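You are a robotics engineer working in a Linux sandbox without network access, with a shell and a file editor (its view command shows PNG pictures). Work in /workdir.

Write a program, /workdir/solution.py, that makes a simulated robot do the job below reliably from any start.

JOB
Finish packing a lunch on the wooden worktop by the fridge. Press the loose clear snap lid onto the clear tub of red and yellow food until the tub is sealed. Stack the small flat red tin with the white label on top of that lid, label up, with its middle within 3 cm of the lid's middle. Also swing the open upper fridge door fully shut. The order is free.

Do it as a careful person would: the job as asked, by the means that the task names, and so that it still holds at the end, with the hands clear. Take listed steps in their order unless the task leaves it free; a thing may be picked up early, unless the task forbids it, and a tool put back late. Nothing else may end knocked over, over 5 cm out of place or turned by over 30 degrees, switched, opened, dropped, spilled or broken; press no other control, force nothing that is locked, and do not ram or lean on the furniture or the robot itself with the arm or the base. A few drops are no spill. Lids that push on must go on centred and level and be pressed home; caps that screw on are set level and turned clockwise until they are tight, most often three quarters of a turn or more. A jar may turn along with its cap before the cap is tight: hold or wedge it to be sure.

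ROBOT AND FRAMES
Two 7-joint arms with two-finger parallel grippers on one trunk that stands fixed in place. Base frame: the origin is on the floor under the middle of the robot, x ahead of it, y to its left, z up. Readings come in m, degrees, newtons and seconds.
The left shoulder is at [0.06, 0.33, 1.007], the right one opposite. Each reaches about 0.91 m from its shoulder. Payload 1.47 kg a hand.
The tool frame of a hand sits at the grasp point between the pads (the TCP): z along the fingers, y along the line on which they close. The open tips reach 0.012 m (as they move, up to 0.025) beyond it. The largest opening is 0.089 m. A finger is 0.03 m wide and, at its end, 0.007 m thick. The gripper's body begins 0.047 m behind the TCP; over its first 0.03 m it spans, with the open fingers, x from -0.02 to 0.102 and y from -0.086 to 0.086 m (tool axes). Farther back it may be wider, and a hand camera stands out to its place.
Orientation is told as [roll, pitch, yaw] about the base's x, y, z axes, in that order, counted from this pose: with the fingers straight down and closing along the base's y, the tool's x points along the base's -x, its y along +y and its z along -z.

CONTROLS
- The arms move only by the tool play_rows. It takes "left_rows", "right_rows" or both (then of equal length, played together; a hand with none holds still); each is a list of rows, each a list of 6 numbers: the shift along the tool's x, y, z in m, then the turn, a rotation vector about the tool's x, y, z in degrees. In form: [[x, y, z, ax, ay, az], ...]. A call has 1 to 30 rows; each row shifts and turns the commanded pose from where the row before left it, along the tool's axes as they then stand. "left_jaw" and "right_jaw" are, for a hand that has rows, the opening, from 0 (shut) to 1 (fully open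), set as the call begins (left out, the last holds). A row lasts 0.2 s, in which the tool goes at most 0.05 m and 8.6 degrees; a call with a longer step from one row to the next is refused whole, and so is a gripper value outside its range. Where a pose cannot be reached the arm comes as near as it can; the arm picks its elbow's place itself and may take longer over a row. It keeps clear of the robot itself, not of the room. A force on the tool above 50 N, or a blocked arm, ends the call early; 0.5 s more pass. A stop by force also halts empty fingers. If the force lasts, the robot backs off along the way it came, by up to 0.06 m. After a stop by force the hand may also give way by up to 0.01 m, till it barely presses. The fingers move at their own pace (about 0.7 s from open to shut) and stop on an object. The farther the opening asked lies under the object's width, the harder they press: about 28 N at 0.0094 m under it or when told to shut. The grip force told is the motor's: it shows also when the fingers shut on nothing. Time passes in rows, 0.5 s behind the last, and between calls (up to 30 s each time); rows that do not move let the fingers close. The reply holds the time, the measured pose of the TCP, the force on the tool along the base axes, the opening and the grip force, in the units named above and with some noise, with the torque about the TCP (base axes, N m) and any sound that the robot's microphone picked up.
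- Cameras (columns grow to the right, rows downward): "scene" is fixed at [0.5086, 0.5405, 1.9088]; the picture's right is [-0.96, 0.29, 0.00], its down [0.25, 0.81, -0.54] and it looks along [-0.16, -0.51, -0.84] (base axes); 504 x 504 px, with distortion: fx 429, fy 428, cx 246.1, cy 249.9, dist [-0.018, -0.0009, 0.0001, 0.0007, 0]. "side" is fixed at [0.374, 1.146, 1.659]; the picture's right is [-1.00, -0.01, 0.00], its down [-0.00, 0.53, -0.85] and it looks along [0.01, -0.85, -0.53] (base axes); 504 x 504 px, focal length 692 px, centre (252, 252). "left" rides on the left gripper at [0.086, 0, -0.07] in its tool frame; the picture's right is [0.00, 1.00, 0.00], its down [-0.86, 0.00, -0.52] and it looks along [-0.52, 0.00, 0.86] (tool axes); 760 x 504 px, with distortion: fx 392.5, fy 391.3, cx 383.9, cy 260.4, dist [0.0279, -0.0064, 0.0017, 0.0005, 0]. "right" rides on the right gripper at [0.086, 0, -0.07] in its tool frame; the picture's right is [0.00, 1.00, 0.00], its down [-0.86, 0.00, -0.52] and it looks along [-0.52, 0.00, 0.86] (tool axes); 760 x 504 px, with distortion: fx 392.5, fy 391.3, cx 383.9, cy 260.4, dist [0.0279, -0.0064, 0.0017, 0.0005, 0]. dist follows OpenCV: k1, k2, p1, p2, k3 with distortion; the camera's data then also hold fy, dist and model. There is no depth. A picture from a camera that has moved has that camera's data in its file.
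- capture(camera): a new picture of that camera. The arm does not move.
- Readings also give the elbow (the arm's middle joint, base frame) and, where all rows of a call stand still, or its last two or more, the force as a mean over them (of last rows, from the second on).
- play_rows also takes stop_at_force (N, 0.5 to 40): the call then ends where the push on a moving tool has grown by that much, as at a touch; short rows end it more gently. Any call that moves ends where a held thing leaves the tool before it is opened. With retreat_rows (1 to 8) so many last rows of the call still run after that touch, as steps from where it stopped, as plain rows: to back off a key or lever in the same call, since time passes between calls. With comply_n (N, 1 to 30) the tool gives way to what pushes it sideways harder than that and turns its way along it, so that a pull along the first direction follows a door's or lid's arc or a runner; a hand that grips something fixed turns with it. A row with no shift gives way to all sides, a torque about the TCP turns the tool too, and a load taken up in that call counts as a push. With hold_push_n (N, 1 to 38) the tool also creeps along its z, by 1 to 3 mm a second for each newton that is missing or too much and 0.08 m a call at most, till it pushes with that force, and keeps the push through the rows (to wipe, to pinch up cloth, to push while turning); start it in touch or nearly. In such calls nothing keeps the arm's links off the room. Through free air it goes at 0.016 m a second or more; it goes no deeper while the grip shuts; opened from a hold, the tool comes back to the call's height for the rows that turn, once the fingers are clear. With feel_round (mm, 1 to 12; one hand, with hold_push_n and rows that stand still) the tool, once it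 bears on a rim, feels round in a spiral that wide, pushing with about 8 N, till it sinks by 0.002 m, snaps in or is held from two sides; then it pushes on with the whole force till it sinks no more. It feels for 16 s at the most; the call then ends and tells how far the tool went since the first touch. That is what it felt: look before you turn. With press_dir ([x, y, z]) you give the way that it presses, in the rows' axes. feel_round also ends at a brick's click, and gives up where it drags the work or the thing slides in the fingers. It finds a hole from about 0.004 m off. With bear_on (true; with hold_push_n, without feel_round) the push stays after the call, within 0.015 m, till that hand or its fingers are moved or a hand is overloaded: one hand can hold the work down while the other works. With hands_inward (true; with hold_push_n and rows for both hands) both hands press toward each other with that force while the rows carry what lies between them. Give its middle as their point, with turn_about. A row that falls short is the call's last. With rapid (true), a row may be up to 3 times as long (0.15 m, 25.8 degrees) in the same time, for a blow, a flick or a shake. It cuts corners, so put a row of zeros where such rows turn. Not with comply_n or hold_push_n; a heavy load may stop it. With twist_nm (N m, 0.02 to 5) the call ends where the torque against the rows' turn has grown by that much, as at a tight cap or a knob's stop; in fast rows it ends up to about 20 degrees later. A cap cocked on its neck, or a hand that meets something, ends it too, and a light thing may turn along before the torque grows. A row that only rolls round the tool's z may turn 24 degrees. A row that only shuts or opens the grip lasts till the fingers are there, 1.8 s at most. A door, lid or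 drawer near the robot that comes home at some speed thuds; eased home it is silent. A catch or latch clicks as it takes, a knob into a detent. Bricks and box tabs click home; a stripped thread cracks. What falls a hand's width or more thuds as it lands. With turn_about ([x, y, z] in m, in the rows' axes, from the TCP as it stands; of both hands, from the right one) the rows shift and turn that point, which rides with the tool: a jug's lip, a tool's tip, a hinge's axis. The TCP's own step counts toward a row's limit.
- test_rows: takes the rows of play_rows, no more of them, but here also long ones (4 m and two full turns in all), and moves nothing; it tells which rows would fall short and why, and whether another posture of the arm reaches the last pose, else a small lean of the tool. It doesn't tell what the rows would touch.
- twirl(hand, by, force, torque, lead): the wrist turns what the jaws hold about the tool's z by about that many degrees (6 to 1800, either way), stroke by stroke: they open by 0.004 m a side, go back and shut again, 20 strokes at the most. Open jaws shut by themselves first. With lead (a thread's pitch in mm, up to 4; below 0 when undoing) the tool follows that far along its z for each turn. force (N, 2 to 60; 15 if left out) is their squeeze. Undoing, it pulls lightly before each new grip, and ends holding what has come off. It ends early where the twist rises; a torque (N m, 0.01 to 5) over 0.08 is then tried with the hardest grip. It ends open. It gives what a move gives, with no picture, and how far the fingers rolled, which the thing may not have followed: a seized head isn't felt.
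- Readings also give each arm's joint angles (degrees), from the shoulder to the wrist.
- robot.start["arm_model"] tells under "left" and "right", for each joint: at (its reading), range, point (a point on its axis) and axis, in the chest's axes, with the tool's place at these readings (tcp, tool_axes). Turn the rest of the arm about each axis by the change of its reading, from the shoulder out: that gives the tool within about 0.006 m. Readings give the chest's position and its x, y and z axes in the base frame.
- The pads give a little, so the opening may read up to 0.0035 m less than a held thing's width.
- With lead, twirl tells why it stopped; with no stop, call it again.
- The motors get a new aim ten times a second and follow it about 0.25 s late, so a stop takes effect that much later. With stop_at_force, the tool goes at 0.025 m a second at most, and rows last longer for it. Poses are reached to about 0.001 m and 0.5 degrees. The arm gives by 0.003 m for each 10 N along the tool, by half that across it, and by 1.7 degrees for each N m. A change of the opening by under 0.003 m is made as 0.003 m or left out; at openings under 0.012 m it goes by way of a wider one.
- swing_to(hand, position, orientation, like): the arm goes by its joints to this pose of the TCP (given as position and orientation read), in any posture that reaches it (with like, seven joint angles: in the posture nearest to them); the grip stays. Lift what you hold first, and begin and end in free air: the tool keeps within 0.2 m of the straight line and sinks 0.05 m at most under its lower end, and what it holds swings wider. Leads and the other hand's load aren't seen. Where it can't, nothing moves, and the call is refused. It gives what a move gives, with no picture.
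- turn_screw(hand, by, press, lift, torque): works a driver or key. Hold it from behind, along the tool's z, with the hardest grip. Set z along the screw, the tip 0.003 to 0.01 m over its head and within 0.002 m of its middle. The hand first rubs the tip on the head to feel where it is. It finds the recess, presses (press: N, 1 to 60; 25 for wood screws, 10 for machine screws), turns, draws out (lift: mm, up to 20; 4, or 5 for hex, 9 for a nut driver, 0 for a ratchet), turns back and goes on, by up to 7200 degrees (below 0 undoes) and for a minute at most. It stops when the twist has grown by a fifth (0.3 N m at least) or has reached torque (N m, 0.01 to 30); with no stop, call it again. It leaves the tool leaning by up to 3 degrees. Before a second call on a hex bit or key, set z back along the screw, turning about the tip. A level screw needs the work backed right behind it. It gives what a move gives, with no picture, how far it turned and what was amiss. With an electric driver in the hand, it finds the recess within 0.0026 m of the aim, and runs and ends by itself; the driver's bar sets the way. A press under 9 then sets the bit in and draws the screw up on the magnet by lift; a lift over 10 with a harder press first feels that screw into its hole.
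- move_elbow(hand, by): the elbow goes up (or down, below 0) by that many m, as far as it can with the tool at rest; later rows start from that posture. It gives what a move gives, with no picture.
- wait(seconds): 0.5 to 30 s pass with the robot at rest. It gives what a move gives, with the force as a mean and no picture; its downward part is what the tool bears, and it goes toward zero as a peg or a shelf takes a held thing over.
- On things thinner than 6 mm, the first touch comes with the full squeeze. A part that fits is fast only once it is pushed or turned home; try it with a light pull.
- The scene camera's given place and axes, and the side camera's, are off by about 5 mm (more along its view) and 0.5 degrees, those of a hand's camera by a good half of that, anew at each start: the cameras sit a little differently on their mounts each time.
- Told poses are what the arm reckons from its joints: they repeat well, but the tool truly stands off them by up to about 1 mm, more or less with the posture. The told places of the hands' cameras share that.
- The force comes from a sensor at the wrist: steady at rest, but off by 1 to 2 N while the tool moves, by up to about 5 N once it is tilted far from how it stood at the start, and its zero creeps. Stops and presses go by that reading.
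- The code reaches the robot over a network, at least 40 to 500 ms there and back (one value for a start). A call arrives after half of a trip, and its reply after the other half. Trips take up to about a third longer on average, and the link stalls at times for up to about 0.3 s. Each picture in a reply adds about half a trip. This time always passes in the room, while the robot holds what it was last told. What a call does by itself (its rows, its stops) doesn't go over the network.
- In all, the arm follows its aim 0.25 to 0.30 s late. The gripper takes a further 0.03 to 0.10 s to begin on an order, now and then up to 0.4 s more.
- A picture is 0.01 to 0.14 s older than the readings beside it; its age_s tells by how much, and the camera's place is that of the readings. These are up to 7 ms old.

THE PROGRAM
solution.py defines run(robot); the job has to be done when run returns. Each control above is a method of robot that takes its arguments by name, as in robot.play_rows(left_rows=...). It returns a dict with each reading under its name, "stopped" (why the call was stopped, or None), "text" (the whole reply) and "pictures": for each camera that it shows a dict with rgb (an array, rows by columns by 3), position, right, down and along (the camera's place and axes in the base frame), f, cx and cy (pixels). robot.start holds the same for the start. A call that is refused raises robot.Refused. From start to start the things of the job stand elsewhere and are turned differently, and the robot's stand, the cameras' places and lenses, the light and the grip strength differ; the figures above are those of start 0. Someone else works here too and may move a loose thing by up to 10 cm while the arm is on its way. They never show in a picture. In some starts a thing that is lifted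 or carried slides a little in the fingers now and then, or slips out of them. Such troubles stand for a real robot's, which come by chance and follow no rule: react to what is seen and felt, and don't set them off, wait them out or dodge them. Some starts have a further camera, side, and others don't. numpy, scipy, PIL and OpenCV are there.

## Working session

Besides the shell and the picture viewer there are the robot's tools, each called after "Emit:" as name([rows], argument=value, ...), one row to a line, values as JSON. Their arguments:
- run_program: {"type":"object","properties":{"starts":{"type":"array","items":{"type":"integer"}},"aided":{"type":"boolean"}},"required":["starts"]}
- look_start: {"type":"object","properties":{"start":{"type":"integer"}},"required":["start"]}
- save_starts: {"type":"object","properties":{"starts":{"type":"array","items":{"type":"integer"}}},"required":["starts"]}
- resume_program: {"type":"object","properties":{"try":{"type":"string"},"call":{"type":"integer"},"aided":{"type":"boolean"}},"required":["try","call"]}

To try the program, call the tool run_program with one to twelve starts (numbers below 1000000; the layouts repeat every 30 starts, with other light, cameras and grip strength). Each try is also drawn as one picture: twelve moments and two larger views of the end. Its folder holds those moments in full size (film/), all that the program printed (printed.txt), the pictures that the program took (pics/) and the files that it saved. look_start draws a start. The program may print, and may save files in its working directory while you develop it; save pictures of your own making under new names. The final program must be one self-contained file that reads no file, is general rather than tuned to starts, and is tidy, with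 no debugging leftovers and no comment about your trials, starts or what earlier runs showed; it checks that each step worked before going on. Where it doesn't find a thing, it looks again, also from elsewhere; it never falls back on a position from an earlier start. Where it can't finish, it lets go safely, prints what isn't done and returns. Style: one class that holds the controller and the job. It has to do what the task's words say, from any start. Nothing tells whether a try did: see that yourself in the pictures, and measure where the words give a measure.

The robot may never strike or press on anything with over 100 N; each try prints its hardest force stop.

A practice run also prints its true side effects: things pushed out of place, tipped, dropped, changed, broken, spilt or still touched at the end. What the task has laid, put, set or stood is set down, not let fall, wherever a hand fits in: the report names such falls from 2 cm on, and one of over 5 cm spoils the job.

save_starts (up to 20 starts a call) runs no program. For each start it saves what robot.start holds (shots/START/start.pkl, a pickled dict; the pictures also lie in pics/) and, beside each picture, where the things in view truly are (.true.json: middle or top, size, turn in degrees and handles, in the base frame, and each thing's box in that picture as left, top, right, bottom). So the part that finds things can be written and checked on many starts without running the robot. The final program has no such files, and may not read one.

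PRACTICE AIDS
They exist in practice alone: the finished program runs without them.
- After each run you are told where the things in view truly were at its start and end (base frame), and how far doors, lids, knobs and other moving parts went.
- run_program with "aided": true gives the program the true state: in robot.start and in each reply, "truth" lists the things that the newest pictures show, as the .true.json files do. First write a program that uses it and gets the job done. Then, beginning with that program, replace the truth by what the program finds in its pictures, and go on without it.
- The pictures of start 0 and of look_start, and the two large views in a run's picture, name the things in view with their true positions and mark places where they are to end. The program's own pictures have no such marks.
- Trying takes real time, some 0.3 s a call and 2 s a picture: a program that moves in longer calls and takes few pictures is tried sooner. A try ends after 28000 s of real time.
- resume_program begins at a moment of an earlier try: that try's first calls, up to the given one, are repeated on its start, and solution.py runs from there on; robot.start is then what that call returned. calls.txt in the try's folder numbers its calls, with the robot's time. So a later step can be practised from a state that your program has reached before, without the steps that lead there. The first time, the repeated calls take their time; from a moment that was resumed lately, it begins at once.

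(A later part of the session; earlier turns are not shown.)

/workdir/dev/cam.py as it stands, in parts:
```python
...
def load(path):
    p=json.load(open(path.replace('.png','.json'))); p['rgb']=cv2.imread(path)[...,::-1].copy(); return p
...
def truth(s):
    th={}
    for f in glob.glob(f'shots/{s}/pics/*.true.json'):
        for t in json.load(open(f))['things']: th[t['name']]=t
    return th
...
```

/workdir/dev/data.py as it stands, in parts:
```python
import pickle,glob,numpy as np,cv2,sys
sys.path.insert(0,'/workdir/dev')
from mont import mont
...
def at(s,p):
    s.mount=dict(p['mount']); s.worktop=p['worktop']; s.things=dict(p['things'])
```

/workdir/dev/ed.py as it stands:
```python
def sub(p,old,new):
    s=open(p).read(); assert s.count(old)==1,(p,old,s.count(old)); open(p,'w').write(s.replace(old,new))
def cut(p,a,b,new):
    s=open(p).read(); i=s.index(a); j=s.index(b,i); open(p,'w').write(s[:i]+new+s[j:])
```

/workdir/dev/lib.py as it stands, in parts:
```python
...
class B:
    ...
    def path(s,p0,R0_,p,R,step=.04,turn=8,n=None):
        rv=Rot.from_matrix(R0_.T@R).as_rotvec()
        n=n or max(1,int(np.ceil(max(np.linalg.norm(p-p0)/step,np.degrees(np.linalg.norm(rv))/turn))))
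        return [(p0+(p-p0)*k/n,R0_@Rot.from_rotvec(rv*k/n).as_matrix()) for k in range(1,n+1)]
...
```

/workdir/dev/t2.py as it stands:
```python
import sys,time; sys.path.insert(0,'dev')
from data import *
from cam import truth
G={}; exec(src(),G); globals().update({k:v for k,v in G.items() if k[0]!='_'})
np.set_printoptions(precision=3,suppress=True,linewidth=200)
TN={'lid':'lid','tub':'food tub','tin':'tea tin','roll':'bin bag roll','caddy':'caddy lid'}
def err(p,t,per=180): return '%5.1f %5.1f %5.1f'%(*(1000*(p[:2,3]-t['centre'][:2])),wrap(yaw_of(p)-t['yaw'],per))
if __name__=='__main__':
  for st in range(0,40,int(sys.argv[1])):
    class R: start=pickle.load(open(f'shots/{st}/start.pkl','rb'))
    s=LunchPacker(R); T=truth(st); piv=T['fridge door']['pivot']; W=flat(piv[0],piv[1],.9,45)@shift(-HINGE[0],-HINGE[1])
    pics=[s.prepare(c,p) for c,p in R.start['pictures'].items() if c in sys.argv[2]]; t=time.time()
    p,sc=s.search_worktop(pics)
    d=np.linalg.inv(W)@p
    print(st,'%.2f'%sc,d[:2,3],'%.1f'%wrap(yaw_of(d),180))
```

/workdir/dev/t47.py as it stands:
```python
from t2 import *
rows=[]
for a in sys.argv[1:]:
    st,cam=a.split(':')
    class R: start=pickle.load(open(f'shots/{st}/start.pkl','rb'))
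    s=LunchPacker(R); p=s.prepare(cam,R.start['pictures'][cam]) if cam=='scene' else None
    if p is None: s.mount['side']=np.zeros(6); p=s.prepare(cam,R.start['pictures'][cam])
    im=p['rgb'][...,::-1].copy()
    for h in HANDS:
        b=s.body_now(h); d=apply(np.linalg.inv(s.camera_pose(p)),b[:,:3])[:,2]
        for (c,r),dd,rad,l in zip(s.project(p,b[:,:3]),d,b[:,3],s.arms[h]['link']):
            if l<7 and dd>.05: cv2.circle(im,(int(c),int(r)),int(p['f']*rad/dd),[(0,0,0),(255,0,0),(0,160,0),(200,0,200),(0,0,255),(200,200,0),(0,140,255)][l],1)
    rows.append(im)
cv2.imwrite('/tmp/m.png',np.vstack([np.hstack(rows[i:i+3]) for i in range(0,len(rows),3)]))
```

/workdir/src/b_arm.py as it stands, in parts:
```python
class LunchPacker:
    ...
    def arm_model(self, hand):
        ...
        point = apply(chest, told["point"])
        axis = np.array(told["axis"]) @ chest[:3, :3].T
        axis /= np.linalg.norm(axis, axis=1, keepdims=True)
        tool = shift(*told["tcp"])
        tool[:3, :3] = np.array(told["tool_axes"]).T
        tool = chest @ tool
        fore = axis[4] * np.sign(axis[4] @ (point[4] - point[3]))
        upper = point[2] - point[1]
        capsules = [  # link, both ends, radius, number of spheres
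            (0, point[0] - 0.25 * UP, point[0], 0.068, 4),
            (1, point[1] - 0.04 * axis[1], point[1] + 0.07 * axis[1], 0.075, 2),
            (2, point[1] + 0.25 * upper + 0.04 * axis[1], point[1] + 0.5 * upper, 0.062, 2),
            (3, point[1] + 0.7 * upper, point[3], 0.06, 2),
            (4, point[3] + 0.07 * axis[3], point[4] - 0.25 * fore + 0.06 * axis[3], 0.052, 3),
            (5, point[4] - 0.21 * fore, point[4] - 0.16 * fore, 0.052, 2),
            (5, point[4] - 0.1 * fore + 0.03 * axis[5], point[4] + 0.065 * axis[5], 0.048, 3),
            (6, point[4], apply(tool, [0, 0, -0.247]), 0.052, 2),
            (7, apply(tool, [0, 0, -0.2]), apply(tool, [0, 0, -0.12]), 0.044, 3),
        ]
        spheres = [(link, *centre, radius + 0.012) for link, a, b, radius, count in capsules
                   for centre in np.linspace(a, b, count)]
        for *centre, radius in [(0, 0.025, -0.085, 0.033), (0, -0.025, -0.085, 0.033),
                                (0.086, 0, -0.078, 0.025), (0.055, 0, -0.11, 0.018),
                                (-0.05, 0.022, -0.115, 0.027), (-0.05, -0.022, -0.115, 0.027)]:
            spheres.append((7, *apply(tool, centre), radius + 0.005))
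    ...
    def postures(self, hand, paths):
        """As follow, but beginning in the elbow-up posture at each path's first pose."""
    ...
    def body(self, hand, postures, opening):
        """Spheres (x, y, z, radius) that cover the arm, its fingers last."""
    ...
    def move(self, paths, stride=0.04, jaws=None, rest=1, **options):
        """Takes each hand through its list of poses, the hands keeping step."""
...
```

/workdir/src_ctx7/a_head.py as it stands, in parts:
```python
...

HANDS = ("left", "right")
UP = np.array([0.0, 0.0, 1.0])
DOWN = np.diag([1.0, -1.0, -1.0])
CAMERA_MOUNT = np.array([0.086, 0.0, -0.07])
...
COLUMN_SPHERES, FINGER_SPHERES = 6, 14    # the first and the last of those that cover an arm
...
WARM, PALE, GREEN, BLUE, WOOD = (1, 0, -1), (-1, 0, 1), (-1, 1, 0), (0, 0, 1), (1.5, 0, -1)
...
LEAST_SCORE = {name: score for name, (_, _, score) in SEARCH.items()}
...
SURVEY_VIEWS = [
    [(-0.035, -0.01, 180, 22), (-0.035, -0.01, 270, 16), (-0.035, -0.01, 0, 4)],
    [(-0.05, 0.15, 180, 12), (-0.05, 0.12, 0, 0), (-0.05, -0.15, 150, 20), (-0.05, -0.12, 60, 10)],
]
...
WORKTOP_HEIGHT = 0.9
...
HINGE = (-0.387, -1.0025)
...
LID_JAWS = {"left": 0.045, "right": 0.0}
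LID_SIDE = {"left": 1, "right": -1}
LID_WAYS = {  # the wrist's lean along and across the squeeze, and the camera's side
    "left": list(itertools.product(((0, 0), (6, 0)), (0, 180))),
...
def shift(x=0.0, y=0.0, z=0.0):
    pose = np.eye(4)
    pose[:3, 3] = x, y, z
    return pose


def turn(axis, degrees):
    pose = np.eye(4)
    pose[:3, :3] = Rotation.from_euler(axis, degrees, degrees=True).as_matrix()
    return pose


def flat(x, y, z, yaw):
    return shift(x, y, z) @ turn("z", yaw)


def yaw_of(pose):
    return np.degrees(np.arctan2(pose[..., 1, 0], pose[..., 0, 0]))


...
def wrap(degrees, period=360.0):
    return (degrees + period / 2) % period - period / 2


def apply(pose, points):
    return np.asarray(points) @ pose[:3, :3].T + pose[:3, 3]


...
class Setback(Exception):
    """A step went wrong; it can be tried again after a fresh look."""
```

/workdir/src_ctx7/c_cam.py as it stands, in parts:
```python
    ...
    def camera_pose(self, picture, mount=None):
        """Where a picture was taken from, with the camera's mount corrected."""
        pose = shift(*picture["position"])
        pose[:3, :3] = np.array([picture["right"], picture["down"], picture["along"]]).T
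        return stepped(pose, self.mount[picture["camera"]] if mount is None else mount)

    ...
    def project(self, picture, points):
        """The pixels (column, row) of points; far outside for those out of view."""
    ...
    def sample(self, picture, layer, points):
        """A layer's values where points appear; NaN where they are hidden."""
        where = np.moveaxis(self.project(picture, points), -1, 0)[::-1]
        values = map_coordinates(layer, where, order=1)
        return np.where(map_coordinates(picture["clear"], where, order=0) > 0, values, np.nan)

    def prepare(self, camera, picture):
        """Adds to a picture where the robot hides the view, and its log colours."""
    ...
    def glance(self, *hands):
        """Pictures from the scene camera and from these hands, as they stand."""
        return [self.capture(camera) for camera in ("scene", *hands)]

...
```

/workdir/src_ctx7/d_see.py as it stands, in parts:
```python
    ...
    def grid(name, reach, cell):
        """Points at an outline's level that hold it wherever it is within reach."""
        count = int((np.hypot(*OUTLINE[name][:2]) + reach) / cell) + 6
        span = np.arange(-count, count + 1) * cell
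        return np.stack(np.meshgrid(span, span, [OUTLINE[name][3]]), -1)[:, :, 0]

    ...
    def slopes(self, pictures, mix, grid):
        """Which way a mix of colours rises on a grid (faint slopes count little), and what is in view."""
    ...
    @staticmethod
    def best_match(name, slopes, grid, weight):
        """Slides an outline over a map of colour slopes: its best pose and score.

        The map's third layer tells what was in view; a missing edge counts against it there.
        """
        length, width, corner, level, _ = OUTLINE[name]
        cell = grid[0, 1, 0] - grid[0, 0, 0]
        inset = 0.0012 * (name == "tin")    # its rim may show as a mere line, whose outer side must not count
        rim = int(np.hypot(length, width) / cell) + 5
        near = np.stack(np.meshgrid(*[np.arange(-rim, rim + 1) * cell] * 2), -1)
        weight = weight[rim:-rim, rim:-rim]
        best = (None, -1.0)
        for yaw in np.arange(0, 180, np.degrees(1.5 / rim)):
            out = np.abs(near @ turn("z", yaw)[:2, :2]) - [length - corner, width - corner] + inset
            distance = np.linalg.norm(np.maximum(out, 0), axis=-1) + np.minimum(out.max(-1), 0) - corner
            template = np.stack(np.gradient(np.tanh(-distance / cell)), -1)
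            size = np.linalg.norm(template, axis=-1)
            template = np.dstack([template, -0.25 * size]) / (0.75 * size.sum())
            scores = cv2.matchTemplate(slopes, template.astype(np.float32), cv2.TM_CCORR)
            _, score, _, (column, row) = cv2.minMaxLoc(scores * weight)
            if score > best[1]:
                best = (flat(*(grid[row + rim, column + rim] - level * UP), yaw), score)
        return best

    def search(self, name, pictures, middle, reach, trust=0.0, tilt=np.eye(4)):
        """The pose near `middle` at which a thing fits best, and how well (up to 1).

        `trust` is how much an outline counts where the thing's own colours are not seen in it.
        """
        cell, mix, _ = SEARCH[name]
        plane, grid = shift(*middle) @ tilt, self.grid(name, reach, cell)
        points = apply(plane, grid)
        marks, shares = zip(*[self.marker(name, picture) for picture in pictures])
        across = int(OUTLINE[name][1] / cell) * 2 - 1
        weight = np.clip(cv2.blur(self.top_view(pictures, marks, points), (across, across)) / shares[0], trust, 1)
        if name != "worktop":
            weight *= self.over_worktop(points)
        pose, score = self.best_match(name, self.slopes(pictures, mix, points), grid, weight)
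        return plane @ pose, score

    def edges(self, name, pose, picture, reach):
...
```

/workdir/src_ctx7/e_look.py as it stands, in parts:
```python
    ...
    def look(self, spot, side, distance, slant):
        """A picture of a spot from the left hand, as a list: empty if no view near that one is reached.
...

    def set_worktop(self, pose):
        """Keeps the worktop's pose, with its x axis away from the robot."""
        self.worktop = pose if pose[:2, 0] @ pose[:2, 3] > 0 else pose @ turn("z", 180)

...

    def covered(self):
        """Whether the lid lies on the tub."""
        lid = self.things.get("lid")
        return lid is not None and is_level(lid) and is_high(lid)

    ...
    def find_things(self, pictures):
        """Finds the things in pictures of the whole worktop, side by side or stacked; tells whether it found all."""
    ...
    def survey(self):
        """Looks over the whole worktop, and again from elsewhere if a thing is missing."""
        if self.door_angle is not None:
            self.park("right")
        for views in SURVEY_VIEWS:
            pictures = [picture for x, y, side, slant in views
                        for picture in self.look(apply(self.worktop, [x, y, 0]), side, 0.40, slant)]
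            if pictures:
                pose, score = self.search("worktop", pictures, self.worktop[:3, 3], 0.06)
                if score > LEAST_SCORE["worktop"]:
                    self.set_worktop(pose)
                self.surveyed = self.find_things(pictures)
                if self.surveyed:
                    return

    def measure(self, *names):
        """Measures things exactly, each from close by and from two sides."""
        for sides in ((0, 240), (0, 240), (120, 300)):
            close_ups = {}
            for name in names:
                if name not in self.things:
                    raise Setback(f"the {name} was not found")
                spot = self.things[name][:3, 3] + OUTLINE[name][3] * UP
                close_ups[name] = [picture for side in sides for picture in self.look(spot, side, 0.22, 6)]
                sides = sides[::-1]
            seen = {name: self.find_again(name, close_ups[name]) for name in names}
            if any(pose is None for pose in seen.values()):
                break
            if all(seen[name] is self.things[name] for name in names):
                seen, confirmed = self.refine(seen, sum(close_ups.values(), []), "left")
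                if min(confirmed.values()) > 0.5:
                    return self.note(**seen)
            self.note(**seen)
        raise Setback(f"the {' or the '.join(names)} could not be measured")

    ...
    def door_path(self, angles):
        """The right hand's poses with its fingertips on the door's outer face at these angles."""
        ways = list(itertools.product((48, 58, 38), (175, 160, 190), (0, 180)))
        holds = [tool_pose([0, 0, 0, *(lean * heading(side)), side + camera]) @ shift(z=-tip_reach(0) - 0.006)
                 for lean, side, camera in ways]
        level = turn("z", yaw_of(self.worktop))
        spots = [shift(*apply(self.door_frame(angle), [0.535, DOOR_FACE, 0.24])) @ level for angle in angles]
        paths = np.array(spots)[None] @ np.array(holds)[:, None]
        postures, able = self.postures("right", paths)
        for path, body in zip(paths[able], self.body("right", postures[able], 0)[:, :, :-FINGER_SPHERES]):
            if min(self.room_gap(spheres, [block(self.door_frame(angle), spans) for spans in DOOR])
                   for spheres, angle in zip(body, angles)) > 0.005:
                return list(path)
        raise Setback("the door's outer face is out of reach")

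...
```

View /tmp/m.png

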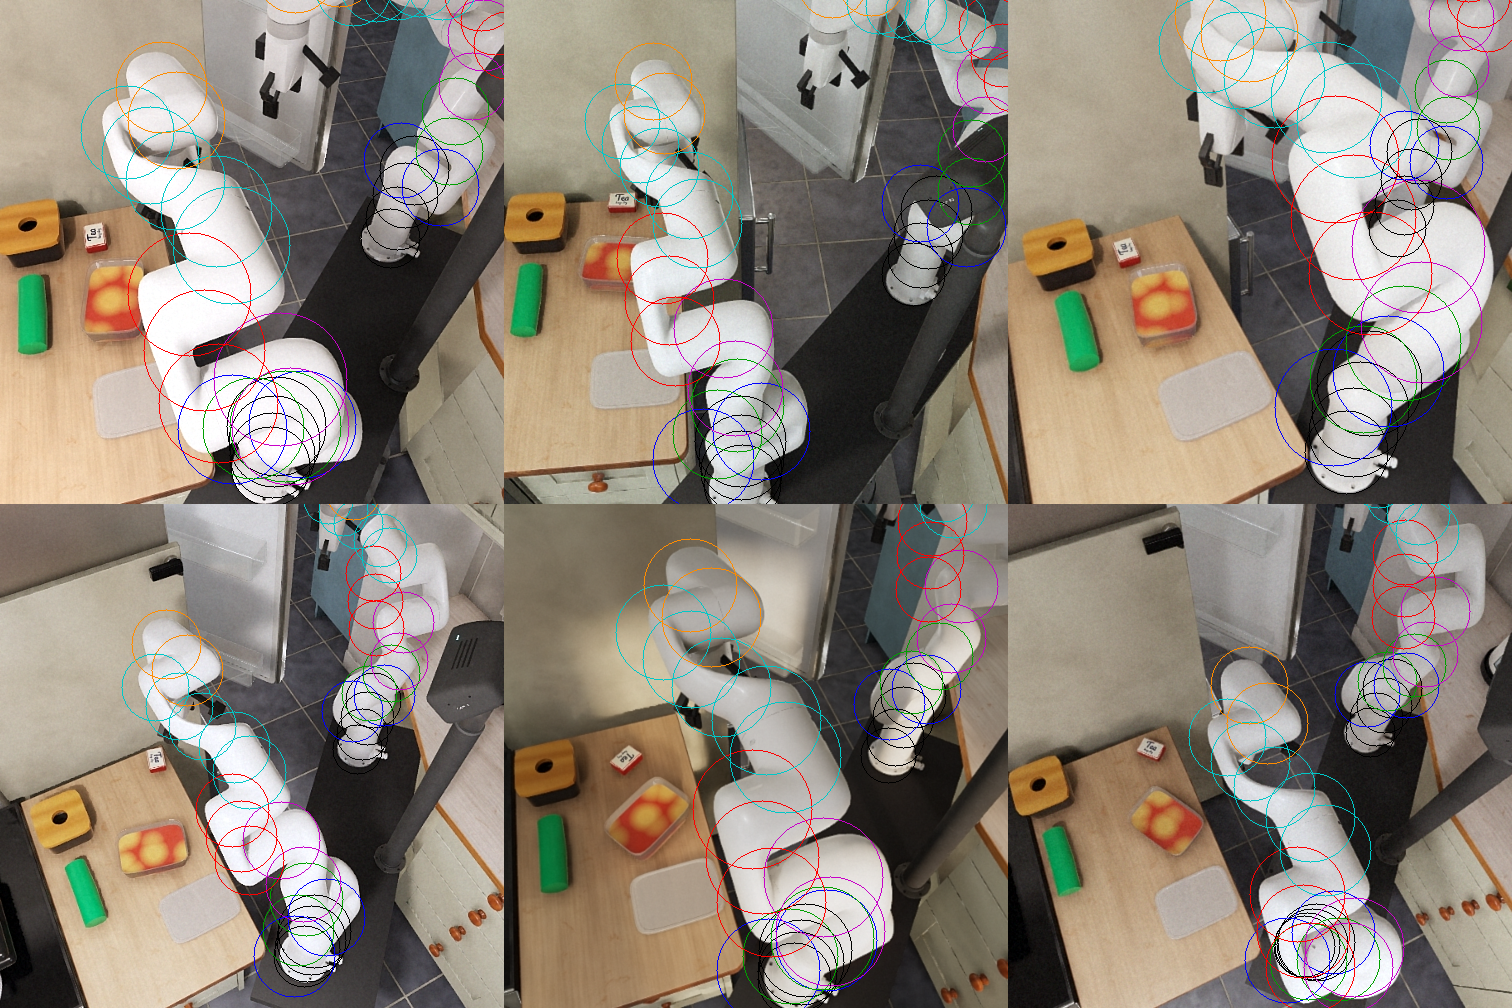

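```bash
cd /workdir && python - <<'E'
import sys; sys.path.insert(0,'dev')
from ed import *
cut('src/b_arm.py','        capsules = [','            (6, point[4]','''        out = SIDE[hand] * axis     # the arms are mirror images
        capsules = [  # link, both ends, radius, number of spheres
            (0, point[0] - 0.25 * UP, point[0], 0.068, 4),
            (1, point[1] + 0.04 * out[1], point[1] - 0.07 * out[1], 0.075, 2),
            (2, point[1] + 0.25 * upper - 0.04 * out[1], point[1] + 0.5 * upper, 0.062, 2),
            (3, point[1] + 0.7 * upper, point[3], 0.06, 2),
            (4, point[3] + 0.07 * out[3], point[4] - 0.25 * fore + 0.06 * out[3], 0.052, 3),
            (5, point[4] - 0.25 * fore, point[4] - 0.16 * fore, 0.052, 2),
            (5, point[4] - 0.1 * fore + 0.03 * out[5], point[4] + 0.065 * out[5], 0.048, 3),
''')
E
sed -i 's/LID_SIDE/SIDE/g' src/*.py dev/*.py && python - <<'E'
import sys; sys.path.insert(0,'/workdir/dev')
from ed import *
sub('/workdir/src/a_head.py','SIDE = {"left": 1, "right": -1}\n','')
sub('/workdir/src/a_head.py','HANDS = ("left", "right")\n','HANDS = ("left", "right")\nSIDE = {"left": 1, "right": -1}\n')
E
python dev/t47.py 4:side 213:scene 216:side 3:side 11:side 221:side
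```

```text
(no output)
```

View /tmp/m.png

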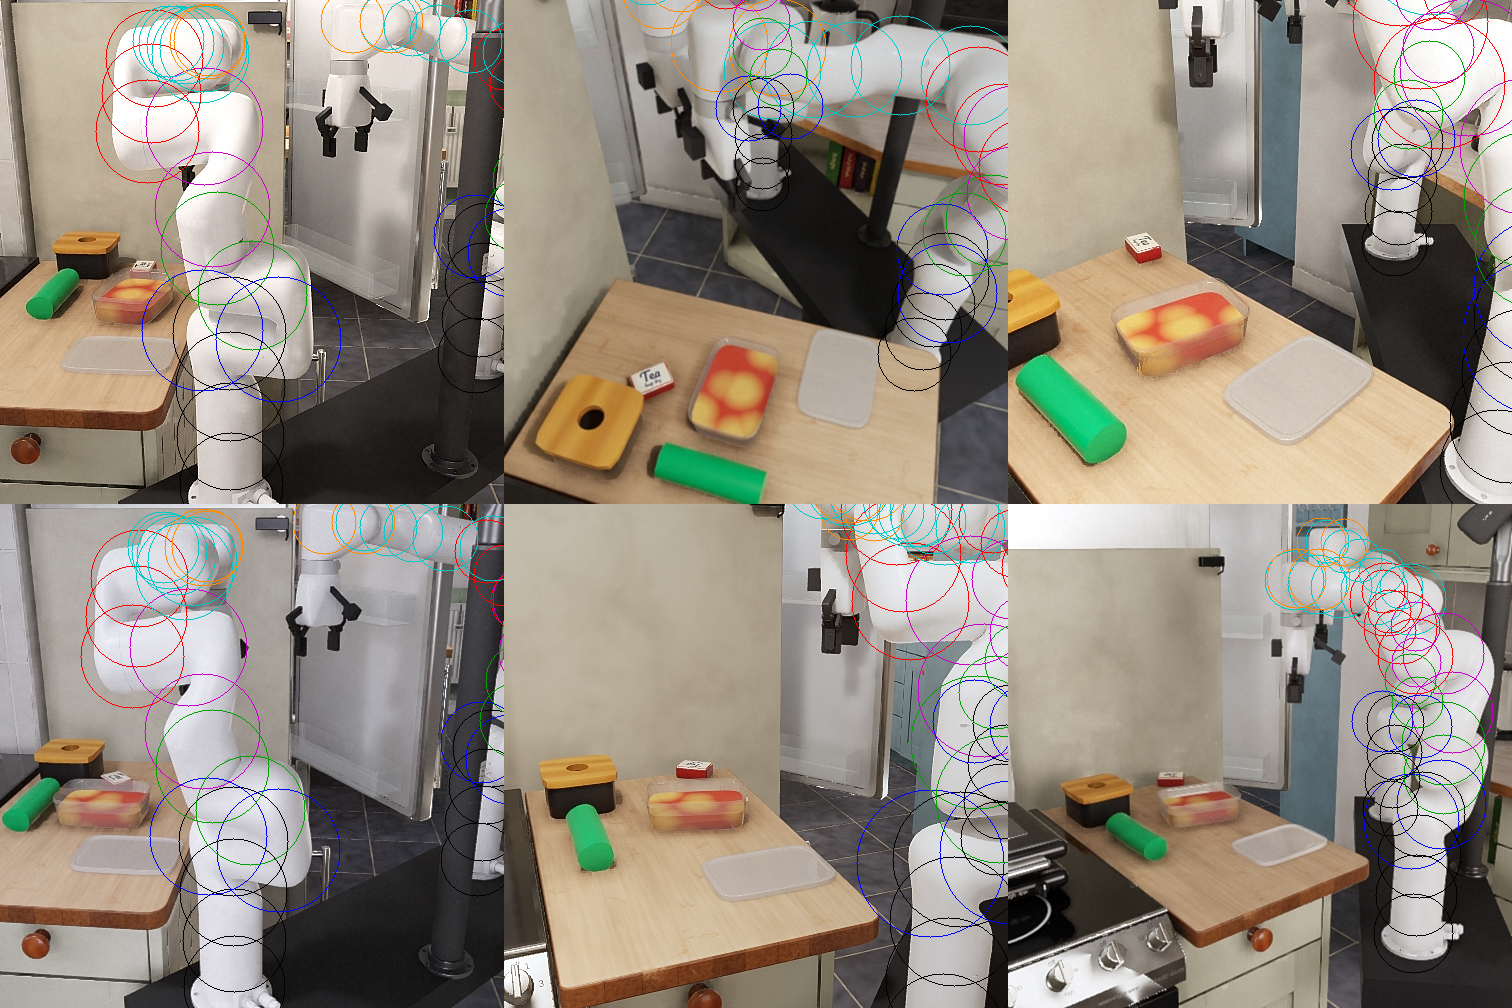

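```bash
cd /workdir && cat > dev/t49.py <<'E'
from t2 import *
rows=[]
for a in sys.argv[2:]:
    s,pics=load(G,a,lambda p:p['camera']=='scene' and sys.argv[1] in p['tag'])
    p=pics[0]; im=p['rgb'][...,::-1].copy()
    for h in HANDS:
        b=s.body(h,p['joints'][h],0.02); d=apply(np.linalg.inv(s.camera_pose(p)),b[:,:3])[:,2]
        for (c,r),dd,rad,l in zip(s.project(p,b[:,:3]),d,b[:,3],s.arms[h]['link']):
            if l<7 and dd>.05 and h=='right': cv2.circle(im,(int(c),int(r)),int(p['f']*rad/dd),[(0,0,0),(255,0,0),(0,160,0),(200,0,200),(0,0,255),(200,200,0),(0,140,255)][l],1)
    rows.append(im); print(p['joints']['right'])
cv2.imwrite('/tmp/m.png',np.vstack([np.hstack(rows[i:i+3]) for i in range(0,len(rows),3)]))
E
python dev/t49.py carry_lid 046_start180 046_start181 046_start182 046_start183 046_start186 046_start187
```

```text
[ 72.5  20.4   1.1  85.8  -6.3  64.3 120.7]
[ 66.   22.7   1.8  80.2  -2.   74.5 -66.9]
[  61.    26.6    2.1   80.8   -5.9   51.  -159.8]
[ 70.9  28.3   2.8  73.3   6.3  70.9 116.4]
[ 72.5  20.2   1.   86.   -6.   64.3 120.6]
[ 70.4  27.3   2.1  73.6  -2.6  76.5 117.9]
```

View /tmp/m.png

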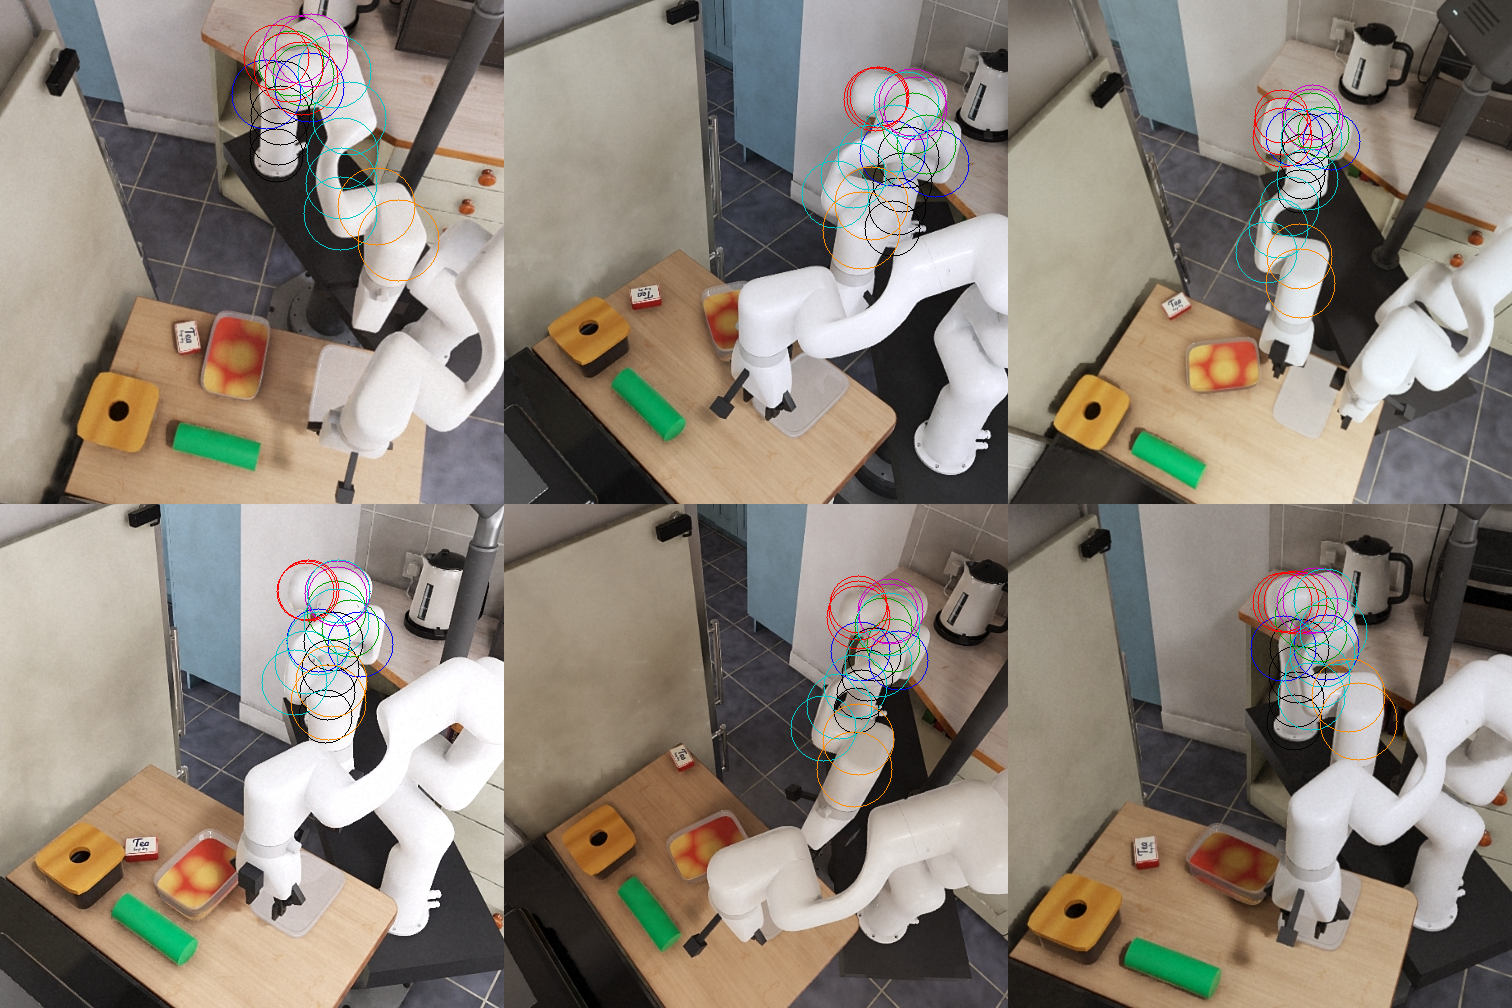

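```bash
cd /workdir && python dev/t47.py 221:scene 221:side 233:side && python - <<'E'
import pickle,cv2
for s in (221,233):
    S=pickle.load(open(f'/workdir/shots/{s}/start.pkl','rb')); print(S['left_joint angles'],S['right_joint angles'],S['left_elbow'],S['right_elbow'])
E
```

```text
[36.0, -11.9, 11.8, 96.6, 2.4, 95.0, -132.3] [65.5, -44.0, -20.9, 102.1, -16.5, 118.9, -137.9] [0.0462, 0.3269, 1.304] [0.0072, -0.491, 1.2521]
[47.4, -6.3, 4.4, 88.5, 0.5, 97.8, -128.2] [-52.3, -25.6, -6.6, 95.3, -3.1, 110.0, 120.6] [0.071, 0.313, 1.304] [0.0059, -0.2711, 1.2941]
```

View /tmp/m.png

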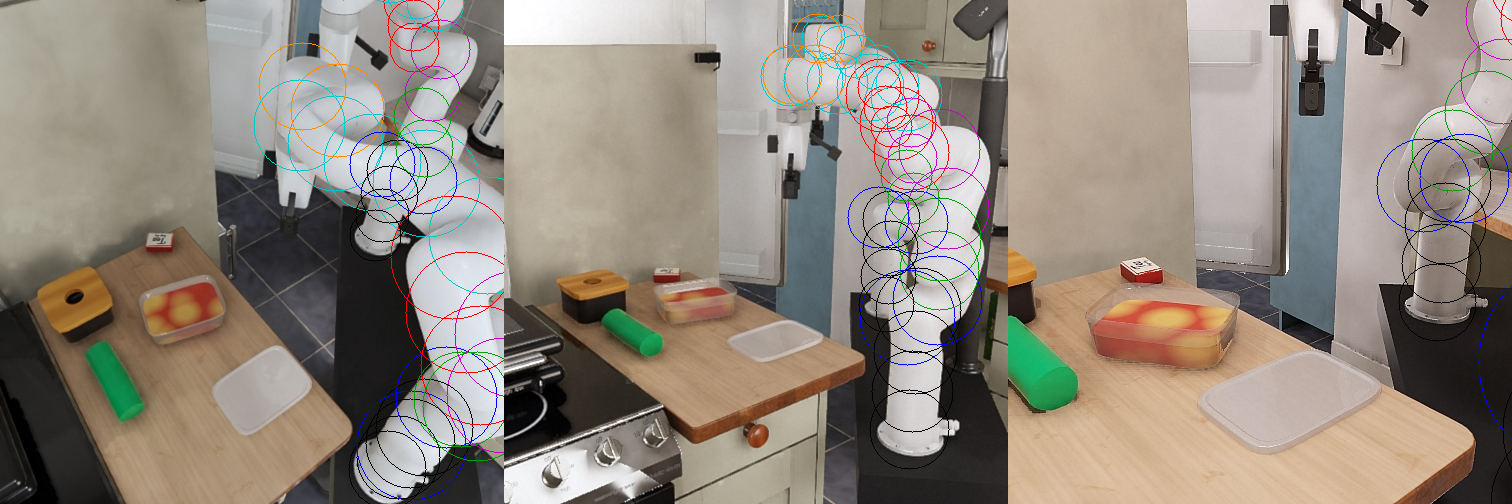

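```bash
cd /workdir && python - <<'E'
import sys; sys.path.insert(0,'dev')
from ed import *
sub('src/b_arm.py','(3, point[1] + 0.7 * upper, point[3], 0.06, 2),','(3, point[1] + 0.7 * upper, (point[2] + point[3]) / 2 - 0.01 * out[3], 0.064, 2),')
E
cat dev/t43.py; grep -l "plan_carry" dev/t*.py; ls dev
```

```text
# door approach on many starts, offline
from t2 import *
import glob
np.set_printoptions(precision=0)
S={}
for f in glob.glob('shots/*/start.pkl'): S[int(f.split('/')[1])]=f
for f in sorted(glob.glob('runs/0[2-9]*/data.pkl')):
    st=int(f.split('start')[1].split('/')[0])
    if f.split('/')[1][:3] in('028','029','035','038','041','042','044','046'): S[st]=f
lo,hi=int(sys.argv[1]),int(sys.argv[2]); PIV={}
for st in range(30): PIV[st]=truth(st)['fridge door']['pivot']
for st,f in sorted(S.items()):
    if not lo<=st<=hi: continue
    d=pickle.load(open(f,'rb'))
    class R: start=d.get('start',d)
    s=LunchPacker(R); piv=PIV[st%30]; s.worktop=flat(piv[0],piv[1],.9,45)@shift(-HINGE[0],-HINGE[1]); s.state['left_opening']=s.state['right_opening']=0
    R0=[]
    def tr(hand,route): R0.append(np.r_[[s.joints(hand)],route]); s.state[hand+'_joint angles']=route[-1]; return True
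    s.take_route=tr; s.capture=lambda c:None; s.set_jaw=lambda *a:None
    s.look(apply(s.worktop,[-.035,-.01,0]),0,.4,4); s.look(apply(s.door_frame(25),[DOOR_WIDTH,0,DOOR_BOTTOM+.06]),*DOOR_VIEWS[0])
    s.door_angle=35.; path=s.door_path(np.r_[np.linspace(40,5,10),-1.5]); t=time.time(); ok=s.travel('right',path[0]); t=time.time()-t
    if not ok: print(st,'NONE'); continue
    c=R0[-1]; body=s.body('right',np.linspace(c[:-1],c[1:],30,axis=1).reshape(-1,7),0)
    gp=[s.room_gap(body,[block(s.door_frame(35),sp)]) for sp in DOOR]+[s.room_gap(body,s.obstacles(only='furniture')),s.body_gap(body,s.body_now('left'))]
    print(st,'L%d %.1fs'%(st%30,t),' '.join('%4.0f'%(1000*x.min()) for x in gp),'(%.0f %.0f)'%(1000*gp[0][0],1000*gp[1][0]),*c[:-1],flush=True)
dev/t10.py
dev/t13.py
dev/t14.py
dev/t15.py
body.py
cam.py
chk.py
data.py
e1.py
e2.py
e3.py
e4.py
e5.py
e6.py
e7.py
e8.py
e9.py
ed.py
ev.sh
kin.py
lg.sh
lib.py
mkres.py
mont.py
ov.py
rep.py
show.py
spy.py
summ.py
t1.py
t10.py
t11.py
t12.py
t13.py
t14.py
t15.py
t16.py
t17.py
t18.py
t19.py
t2.py
t20.py
t21.py
t22.py
t23.py
t24.py
t25.py
t26.py
t27.py
t28.py
t29.py
t2b.py
t3.py
t30.py
t31.py
t32.py
t33.py
t34.py
t35.py
t36.py
t37.py
t38.py
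t39.py
t4.py
t40.py
t41.py
t42.py
t43.py
t44.py
t45.py
t46.py
t47.py
t48.py
t49.py
t5.py
t6.py
t7.py
t8.py
t9.py
w1.py
w10.py
w11.py
w12.py
w2.py
w3.py
w4.py
w5.py
w6.py
w7.py
w8.py
w9.py
```

```bash
cd /workdir && python - <<'E'
import sys; sys.path.insert(0,'dev')
from ed import *
sub('src/d_see.py','def best_match(name, slopes, grid, weight):\n        """Slides an outline over a map of colour slopes: its best pose and score.',
 'def best_match(name, slopes, plane, grid, weight):\n        """Slides an outline over a map of colour slopes in a plane: its best pose and score.')
sub('src/d_see.py','''        weight = weight[rim:-rim, rim:-rim]
        best = (None, -1.0)
''','''        weight, places = weight[rim:-rim, rim:-rim], grid[rim:-rim, rim:-rim] - level * UP
        bearings = np.angle(apply(plane, places) @ [1, 1j, 0], deg=True)
        best = (None, -1.0)
''')
sub('src/d_see.py','''            _, score, _, (column, row) = cv2.minMaxLoc(scores * weight)
            if score > best[1]:
                best = (flat(*(grid[row + rim, column + rim] - level * UP), yaw), score)
''','''            if name == "worktop":           # the robot stands at one of its long sides
                scores *= np.abs(wrap(bearings - yaw, 180)) < 45
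            _, score, _, (column, row) = cv2.minMaxLoc(scores * weight)
            if score > best[1]:
                best = (plane @ flat(*places[row, column], yaw), score)
''')
sub('src/d_see.py','''        pose, score = self.best_match(name, self.slopes(pictures, mix, points), grid, weight)
        return plane @ pose, score
''','''        return self.best_match(name, self.slopes(pictures, mix, points), plane, grid, weight)
''')
cut('src/e_look.py','    def set_worktop(','    def covered(','''    def see_worktop(self, pictures, middle, reach):
        """Keeps the worktop's pose, with its x axis away from the robot, if pictures show it; tells whether they do."""
        pose, score = self.search("worktop", pictures, middle, reach)
        if score > LEAST_SCORE["worktop"]:
            self.worktop = pose if pose[:2, 0] @ pose[:2, 3] > 0 else pose @ turn("z", 180)
        return score > LEAST_SCORE["worktop"]

    def find_worktop(self):
        """Finds the worktop roughly, turning the left hand's camera if need be."""
        pictures = []
        for _ in range(3):
            pictures += self.glance("left")
            if self.see_worktop(pictures, [0.5, 0.1, WORKTOP_HEIGHT], 0.4):
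                return
            self.move({"left": [shift(-0.05, 0, 0.02) @ self.pose("left") @ turn("z", -35)]})
        raise Setback("the worktop was not found")

''')
cut('src/e_look.py','''        for views in SURVEY_VIEWS:''','    def measure(','''        seen = False
        for views in SURVEY_VIEWS:
            pictures = [picture for x, y, side, slant in views
                        for picture in self.look(apply(self.worktop, [x, y, 0]), side, 0.40, slant)]
            if pictures and self.see_worktop(pictures, self.worktop[:3, 3], 0.15):
                seen, self.surveyed = True, self.find_things(pictures)
                if self.surveyed:
                    return
        if not seen:
            self.worktop = None
            raise Setback("the worktop is not where it seemed to be")

''')
sub('src/e_look.py','''        for path, body in zip(paths[able], self.body("right", postures[able], 0)[:, :, :-FINGER_SPHERES]):''',
'''        for path, body in zip(paths[able], self.body("right", postures, 0)[able, :, :-FINGER_SPHERES]):''')
E
cat > dev/t44.py <<'E'
from t2 import *
import glob,os
S={int(d.split('/')[1]):d+'/start.pkl' for d in glob.glob('shots/*')}
for f in sorted(glob.glob('runs/*/data.pkl')):
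    S.setdefault(int(f.split('start')[1].split('/')[0]),f)
PIV={st:truth(st)['fridge door']['pivot'] for st in range(30)}
out=[]
for st,f in sorted(S.items()):
    if len(sys.argv)>1 and not int(sys.argv[1])<=st<=int(sys.argv[2]): continue
    d=pickle.load(open(f,'rb'))
    class R: start=d.get('start',d)
    if 'pictures' not in R.start: continue
    s=LunchPacker(R); piv=PIV[st%30]; W=flat(piv[0],piv[1],.9,45)@shift(-HINGE[0],-HINGE[1])
    pics=[s.prepare(c,R.start['pictures'][c]) for c in ('scene','left')]
    # best score, and the best rival whose pose is off
    rec=[]; old=cv2.minMaxLoc
    def mm(a): rec.append(a); return old(a)
    cv2.minMaxLoc=mm; p,sc=s.search('worktop',pics,[0.5,0.1,0.9],0.4); cv2.minMaxLoc=old
    A=np.array(rec); n=A.shape[1]; xs=(np.arange(n)-n//2)*.006; X,Y=np.meshgrid(xs+.5,xs+.1); yaw=np.arange(len(A))*180/len(A)
    far=(np.hypot(X-W[0,3],Y-W[1,3])>.05)[None]|(np.abs(yaw-45)>8)[:,None,None]
    k=np.unravel_index(np.where(far,A,-1).argmax(),A.shape); d=np.linalg.inv(W)@p
    out.append((A[k]/sc,st,sc,np.linalg.norm(d[:2,3]),wrap(yaw_of(d),180),apply(np.linalg.inv(W),[X[k[1:]],Y[k[1:]],.9])[:2],yaw[k[0]]))
print(len(out),'worst pos %.3f yaw %.1f least score %.2f'%(max(o[3] for o in out),max(abs(o[4]) for o in out),min(o[2] for o in out)))
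for o in sorted(out,key=lambda o:-o[0])[:12]: print('%.2f %d sc %.2f err %.3f %.1f rival'%o[:5],o[5],'%.0f'%o[6])
E
python dev/t44.py
```

```text
134 worst pos 0.034 yaw 3.3 least score 0.24
0.97 135 sc 0.30 err 0.034 -0.8 rival [0.009 0.075] 44
0.89 210 sc 0.38 err 0.012 0.5 rival [-0.004 -0.057] 45
0.81 173 sc 0.47 err 0.020 0.5 rival [-0.001  0.099] 45
0.77 207 sc 0.48 err 0.003 0.5 rival [-0.001 -0.071] 45
0.75 214 sc 0.33 err 0.006 -0.8 rival [0.005 0.105] 44
0.74 128 sc 0.45 err 0.003 -0.8 rival [ 0.    -0.071] 45
0.73 228 sc 0.45 err 0.007 0.5 rival [-0.    -0.078] 45
0.72 143 sc 0.35 err 0.005 0.5 rival [-0.005  0.103] 45
0.72 206 sc 0.47 err 0.008 0.5 rival [-0.004 -0.083] 45
0.71 121 sc 0.45 err 0.008 -0.8 rival [-0.004  0.053] 44
0.70 147 sc 0.54 err 0.011 0.5 rival [-0.001  0.099] 45
0.70 129 sc 0.41 err 0.005 0.5 rival [-0.004 -0.074] 45
```

```bash
cd /workdir && cat > dev/t50.py <<'E'
from t2 import *
import glob,os
PIV={st:truth(st)['fridge door']['pivot'] for st in range(30)}
out=[]
for f in sorted(sum([glob.glob('runs/'+a+'/data.pkl') for a in sys.argv[1:]],[])):
  run=f.split('/')[1]; st=int(run.split('start')[1])
  s,pics=load(G,run,lambda p:'survey>look' in p['tag'])
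  groups=[]
  for p in pics:
    if groups and p['n']-groups[-1][-1]['n']<6 and len(groups[-1])<4: groups[-1].append(p)
    else: groups.append([p])
  piv=PIV[st%30]; W=flat(piv[0],piv[1],.9,45)@shift(-HINGE[0],-HINGE[1])
  for g in groups[:2]:
    at(s,g[0]); rec=[]; old=cv2.minMaxLoc
    def mm(a): rec.append(a); return old(a)
    cv2.minMaxLoc=mm; p,sc=s.search('worktop',g,W[:3,3],0.15); cv2.minMaxLoc=old
    A=np.array(rec); n=A.shape[1]; xs=(np.arange(n)-n//2)*.006; X,Y=np.meshgrid(xs+W[0,3],xs+W[1,3]); yaw=np.arange(len(A))*180/len(A)
    far=(np.hypot(X-W[0,3],Y-W[1,3])>.025)[None]|(np.abs(yaw-45)>8)[:,None,None]
    k=np.unravel_index(np.where(far,A,-1).argmax(),A.shape); d=np.linalg.inv(W)@p
    out.append((A[k]/sc,run,sc,np.linalg.norm(d[:2,3]),wrap(yaw_of(d),180),apply(np.linalg.inv(W),[X[k[1:]],Y[k[1:]],.9])[:2],yaw[k[0]]))
print(len(out),'worst pos %.3f yaw %.1f least score %.2f'%(max(o[3] for o in out),max(abs(o[4]) for o in out),min(o[2] for o in out)))
for o in sorted(out,key=lambda o:-o[0])[:8]: print('%.2f %s sc %.2f err %.3f %.1f rival'%o[:5],o[5],'%.0f'%o[6])
E
python dev/t50.py '038*' '04[1-8]*'; ls runs | grep -c .; ls runs | grep start135
```

```text
92 worst pos 0.008 yaw 0.8 least score 0.24
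0.80 046_start188 sc 0.44 err 0.000 0.5 rival [-0.    -0.076] 45
0.78 046_start180 sc 0.38 err 0.008 0.5 rival [ 0.    -0.068] 45
0.74 047_start184 sc 0.40 err 0.000 0.5 rival [ 0.004 -0.081] 45
0.74 046_start184 sc 0.39 err 0.000 0.5 rival [ 0.004 -0.081] 45
0.74 048_start184 sc 0.39 err 0.000 0.5 rival [ 0.004 -0.081] 45
0.71 048_start233 sc 0.47 err 0.000 0.5 rival [ 0.    -0.076] 45
0.70 038_start147 sc 0.44 err 0.000 0.5 rival [ 0.    -0.068] 45
0.69 041_start150 sc 0.46 err 0.000 0.5 rival [-0.004 -0.072] 44
131
035_start135
047_start135
```

```bash
cd /workdir && cat > dev/t51.py <<'E'
from t2 import *
rows=[]
for run in sys.argv[1:]:
    st=int(run.split('start')[1]); piv=truth(st%30)['fridge door']['pivot']; W=flat(piv[0],piv[1],.9,45)@shift(-HINGE[0],-HINGE[1])
    s,pics=load(G,run,lambda p:'survey>look' in p['tag']); pics=pics[:3]; at(s,pics[0])
    grid=np.stack(np.meshgrid(np.arange(-.3,.3,.003),np.arange(-.5,.45,.003),[0]),-1)[:,:,0]; pts=apply(W,grid)
    im=[np.dstack([np.nan_to_num(s.sample(p,p['rgb'][...,k].astype(np.float32),pts)) for k in (2,1,0)]).astype(np.uint8) for p in pics]
    sl=s.slopes(pics,WOOD,pts[::2,::2]); v=np.dstack([sl[...,0]*127+127,sl[...,1]*127+127,sl[...,2]*127]).clip(0,255).astype(np.uint8); v=cv2.resize(v,im[0].shape[1::-1])
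    rows.append(np.hstack(im+[v]))
cv2.imwrite('/tmp/m.png',np.vstack([np.hstack(rows[i:i+2]) for i in range(0,len(rows),2)]))
E
python dev/t51.py 046_start188 046_start180 047_start184 047_start135
```

```text
(no output)
```

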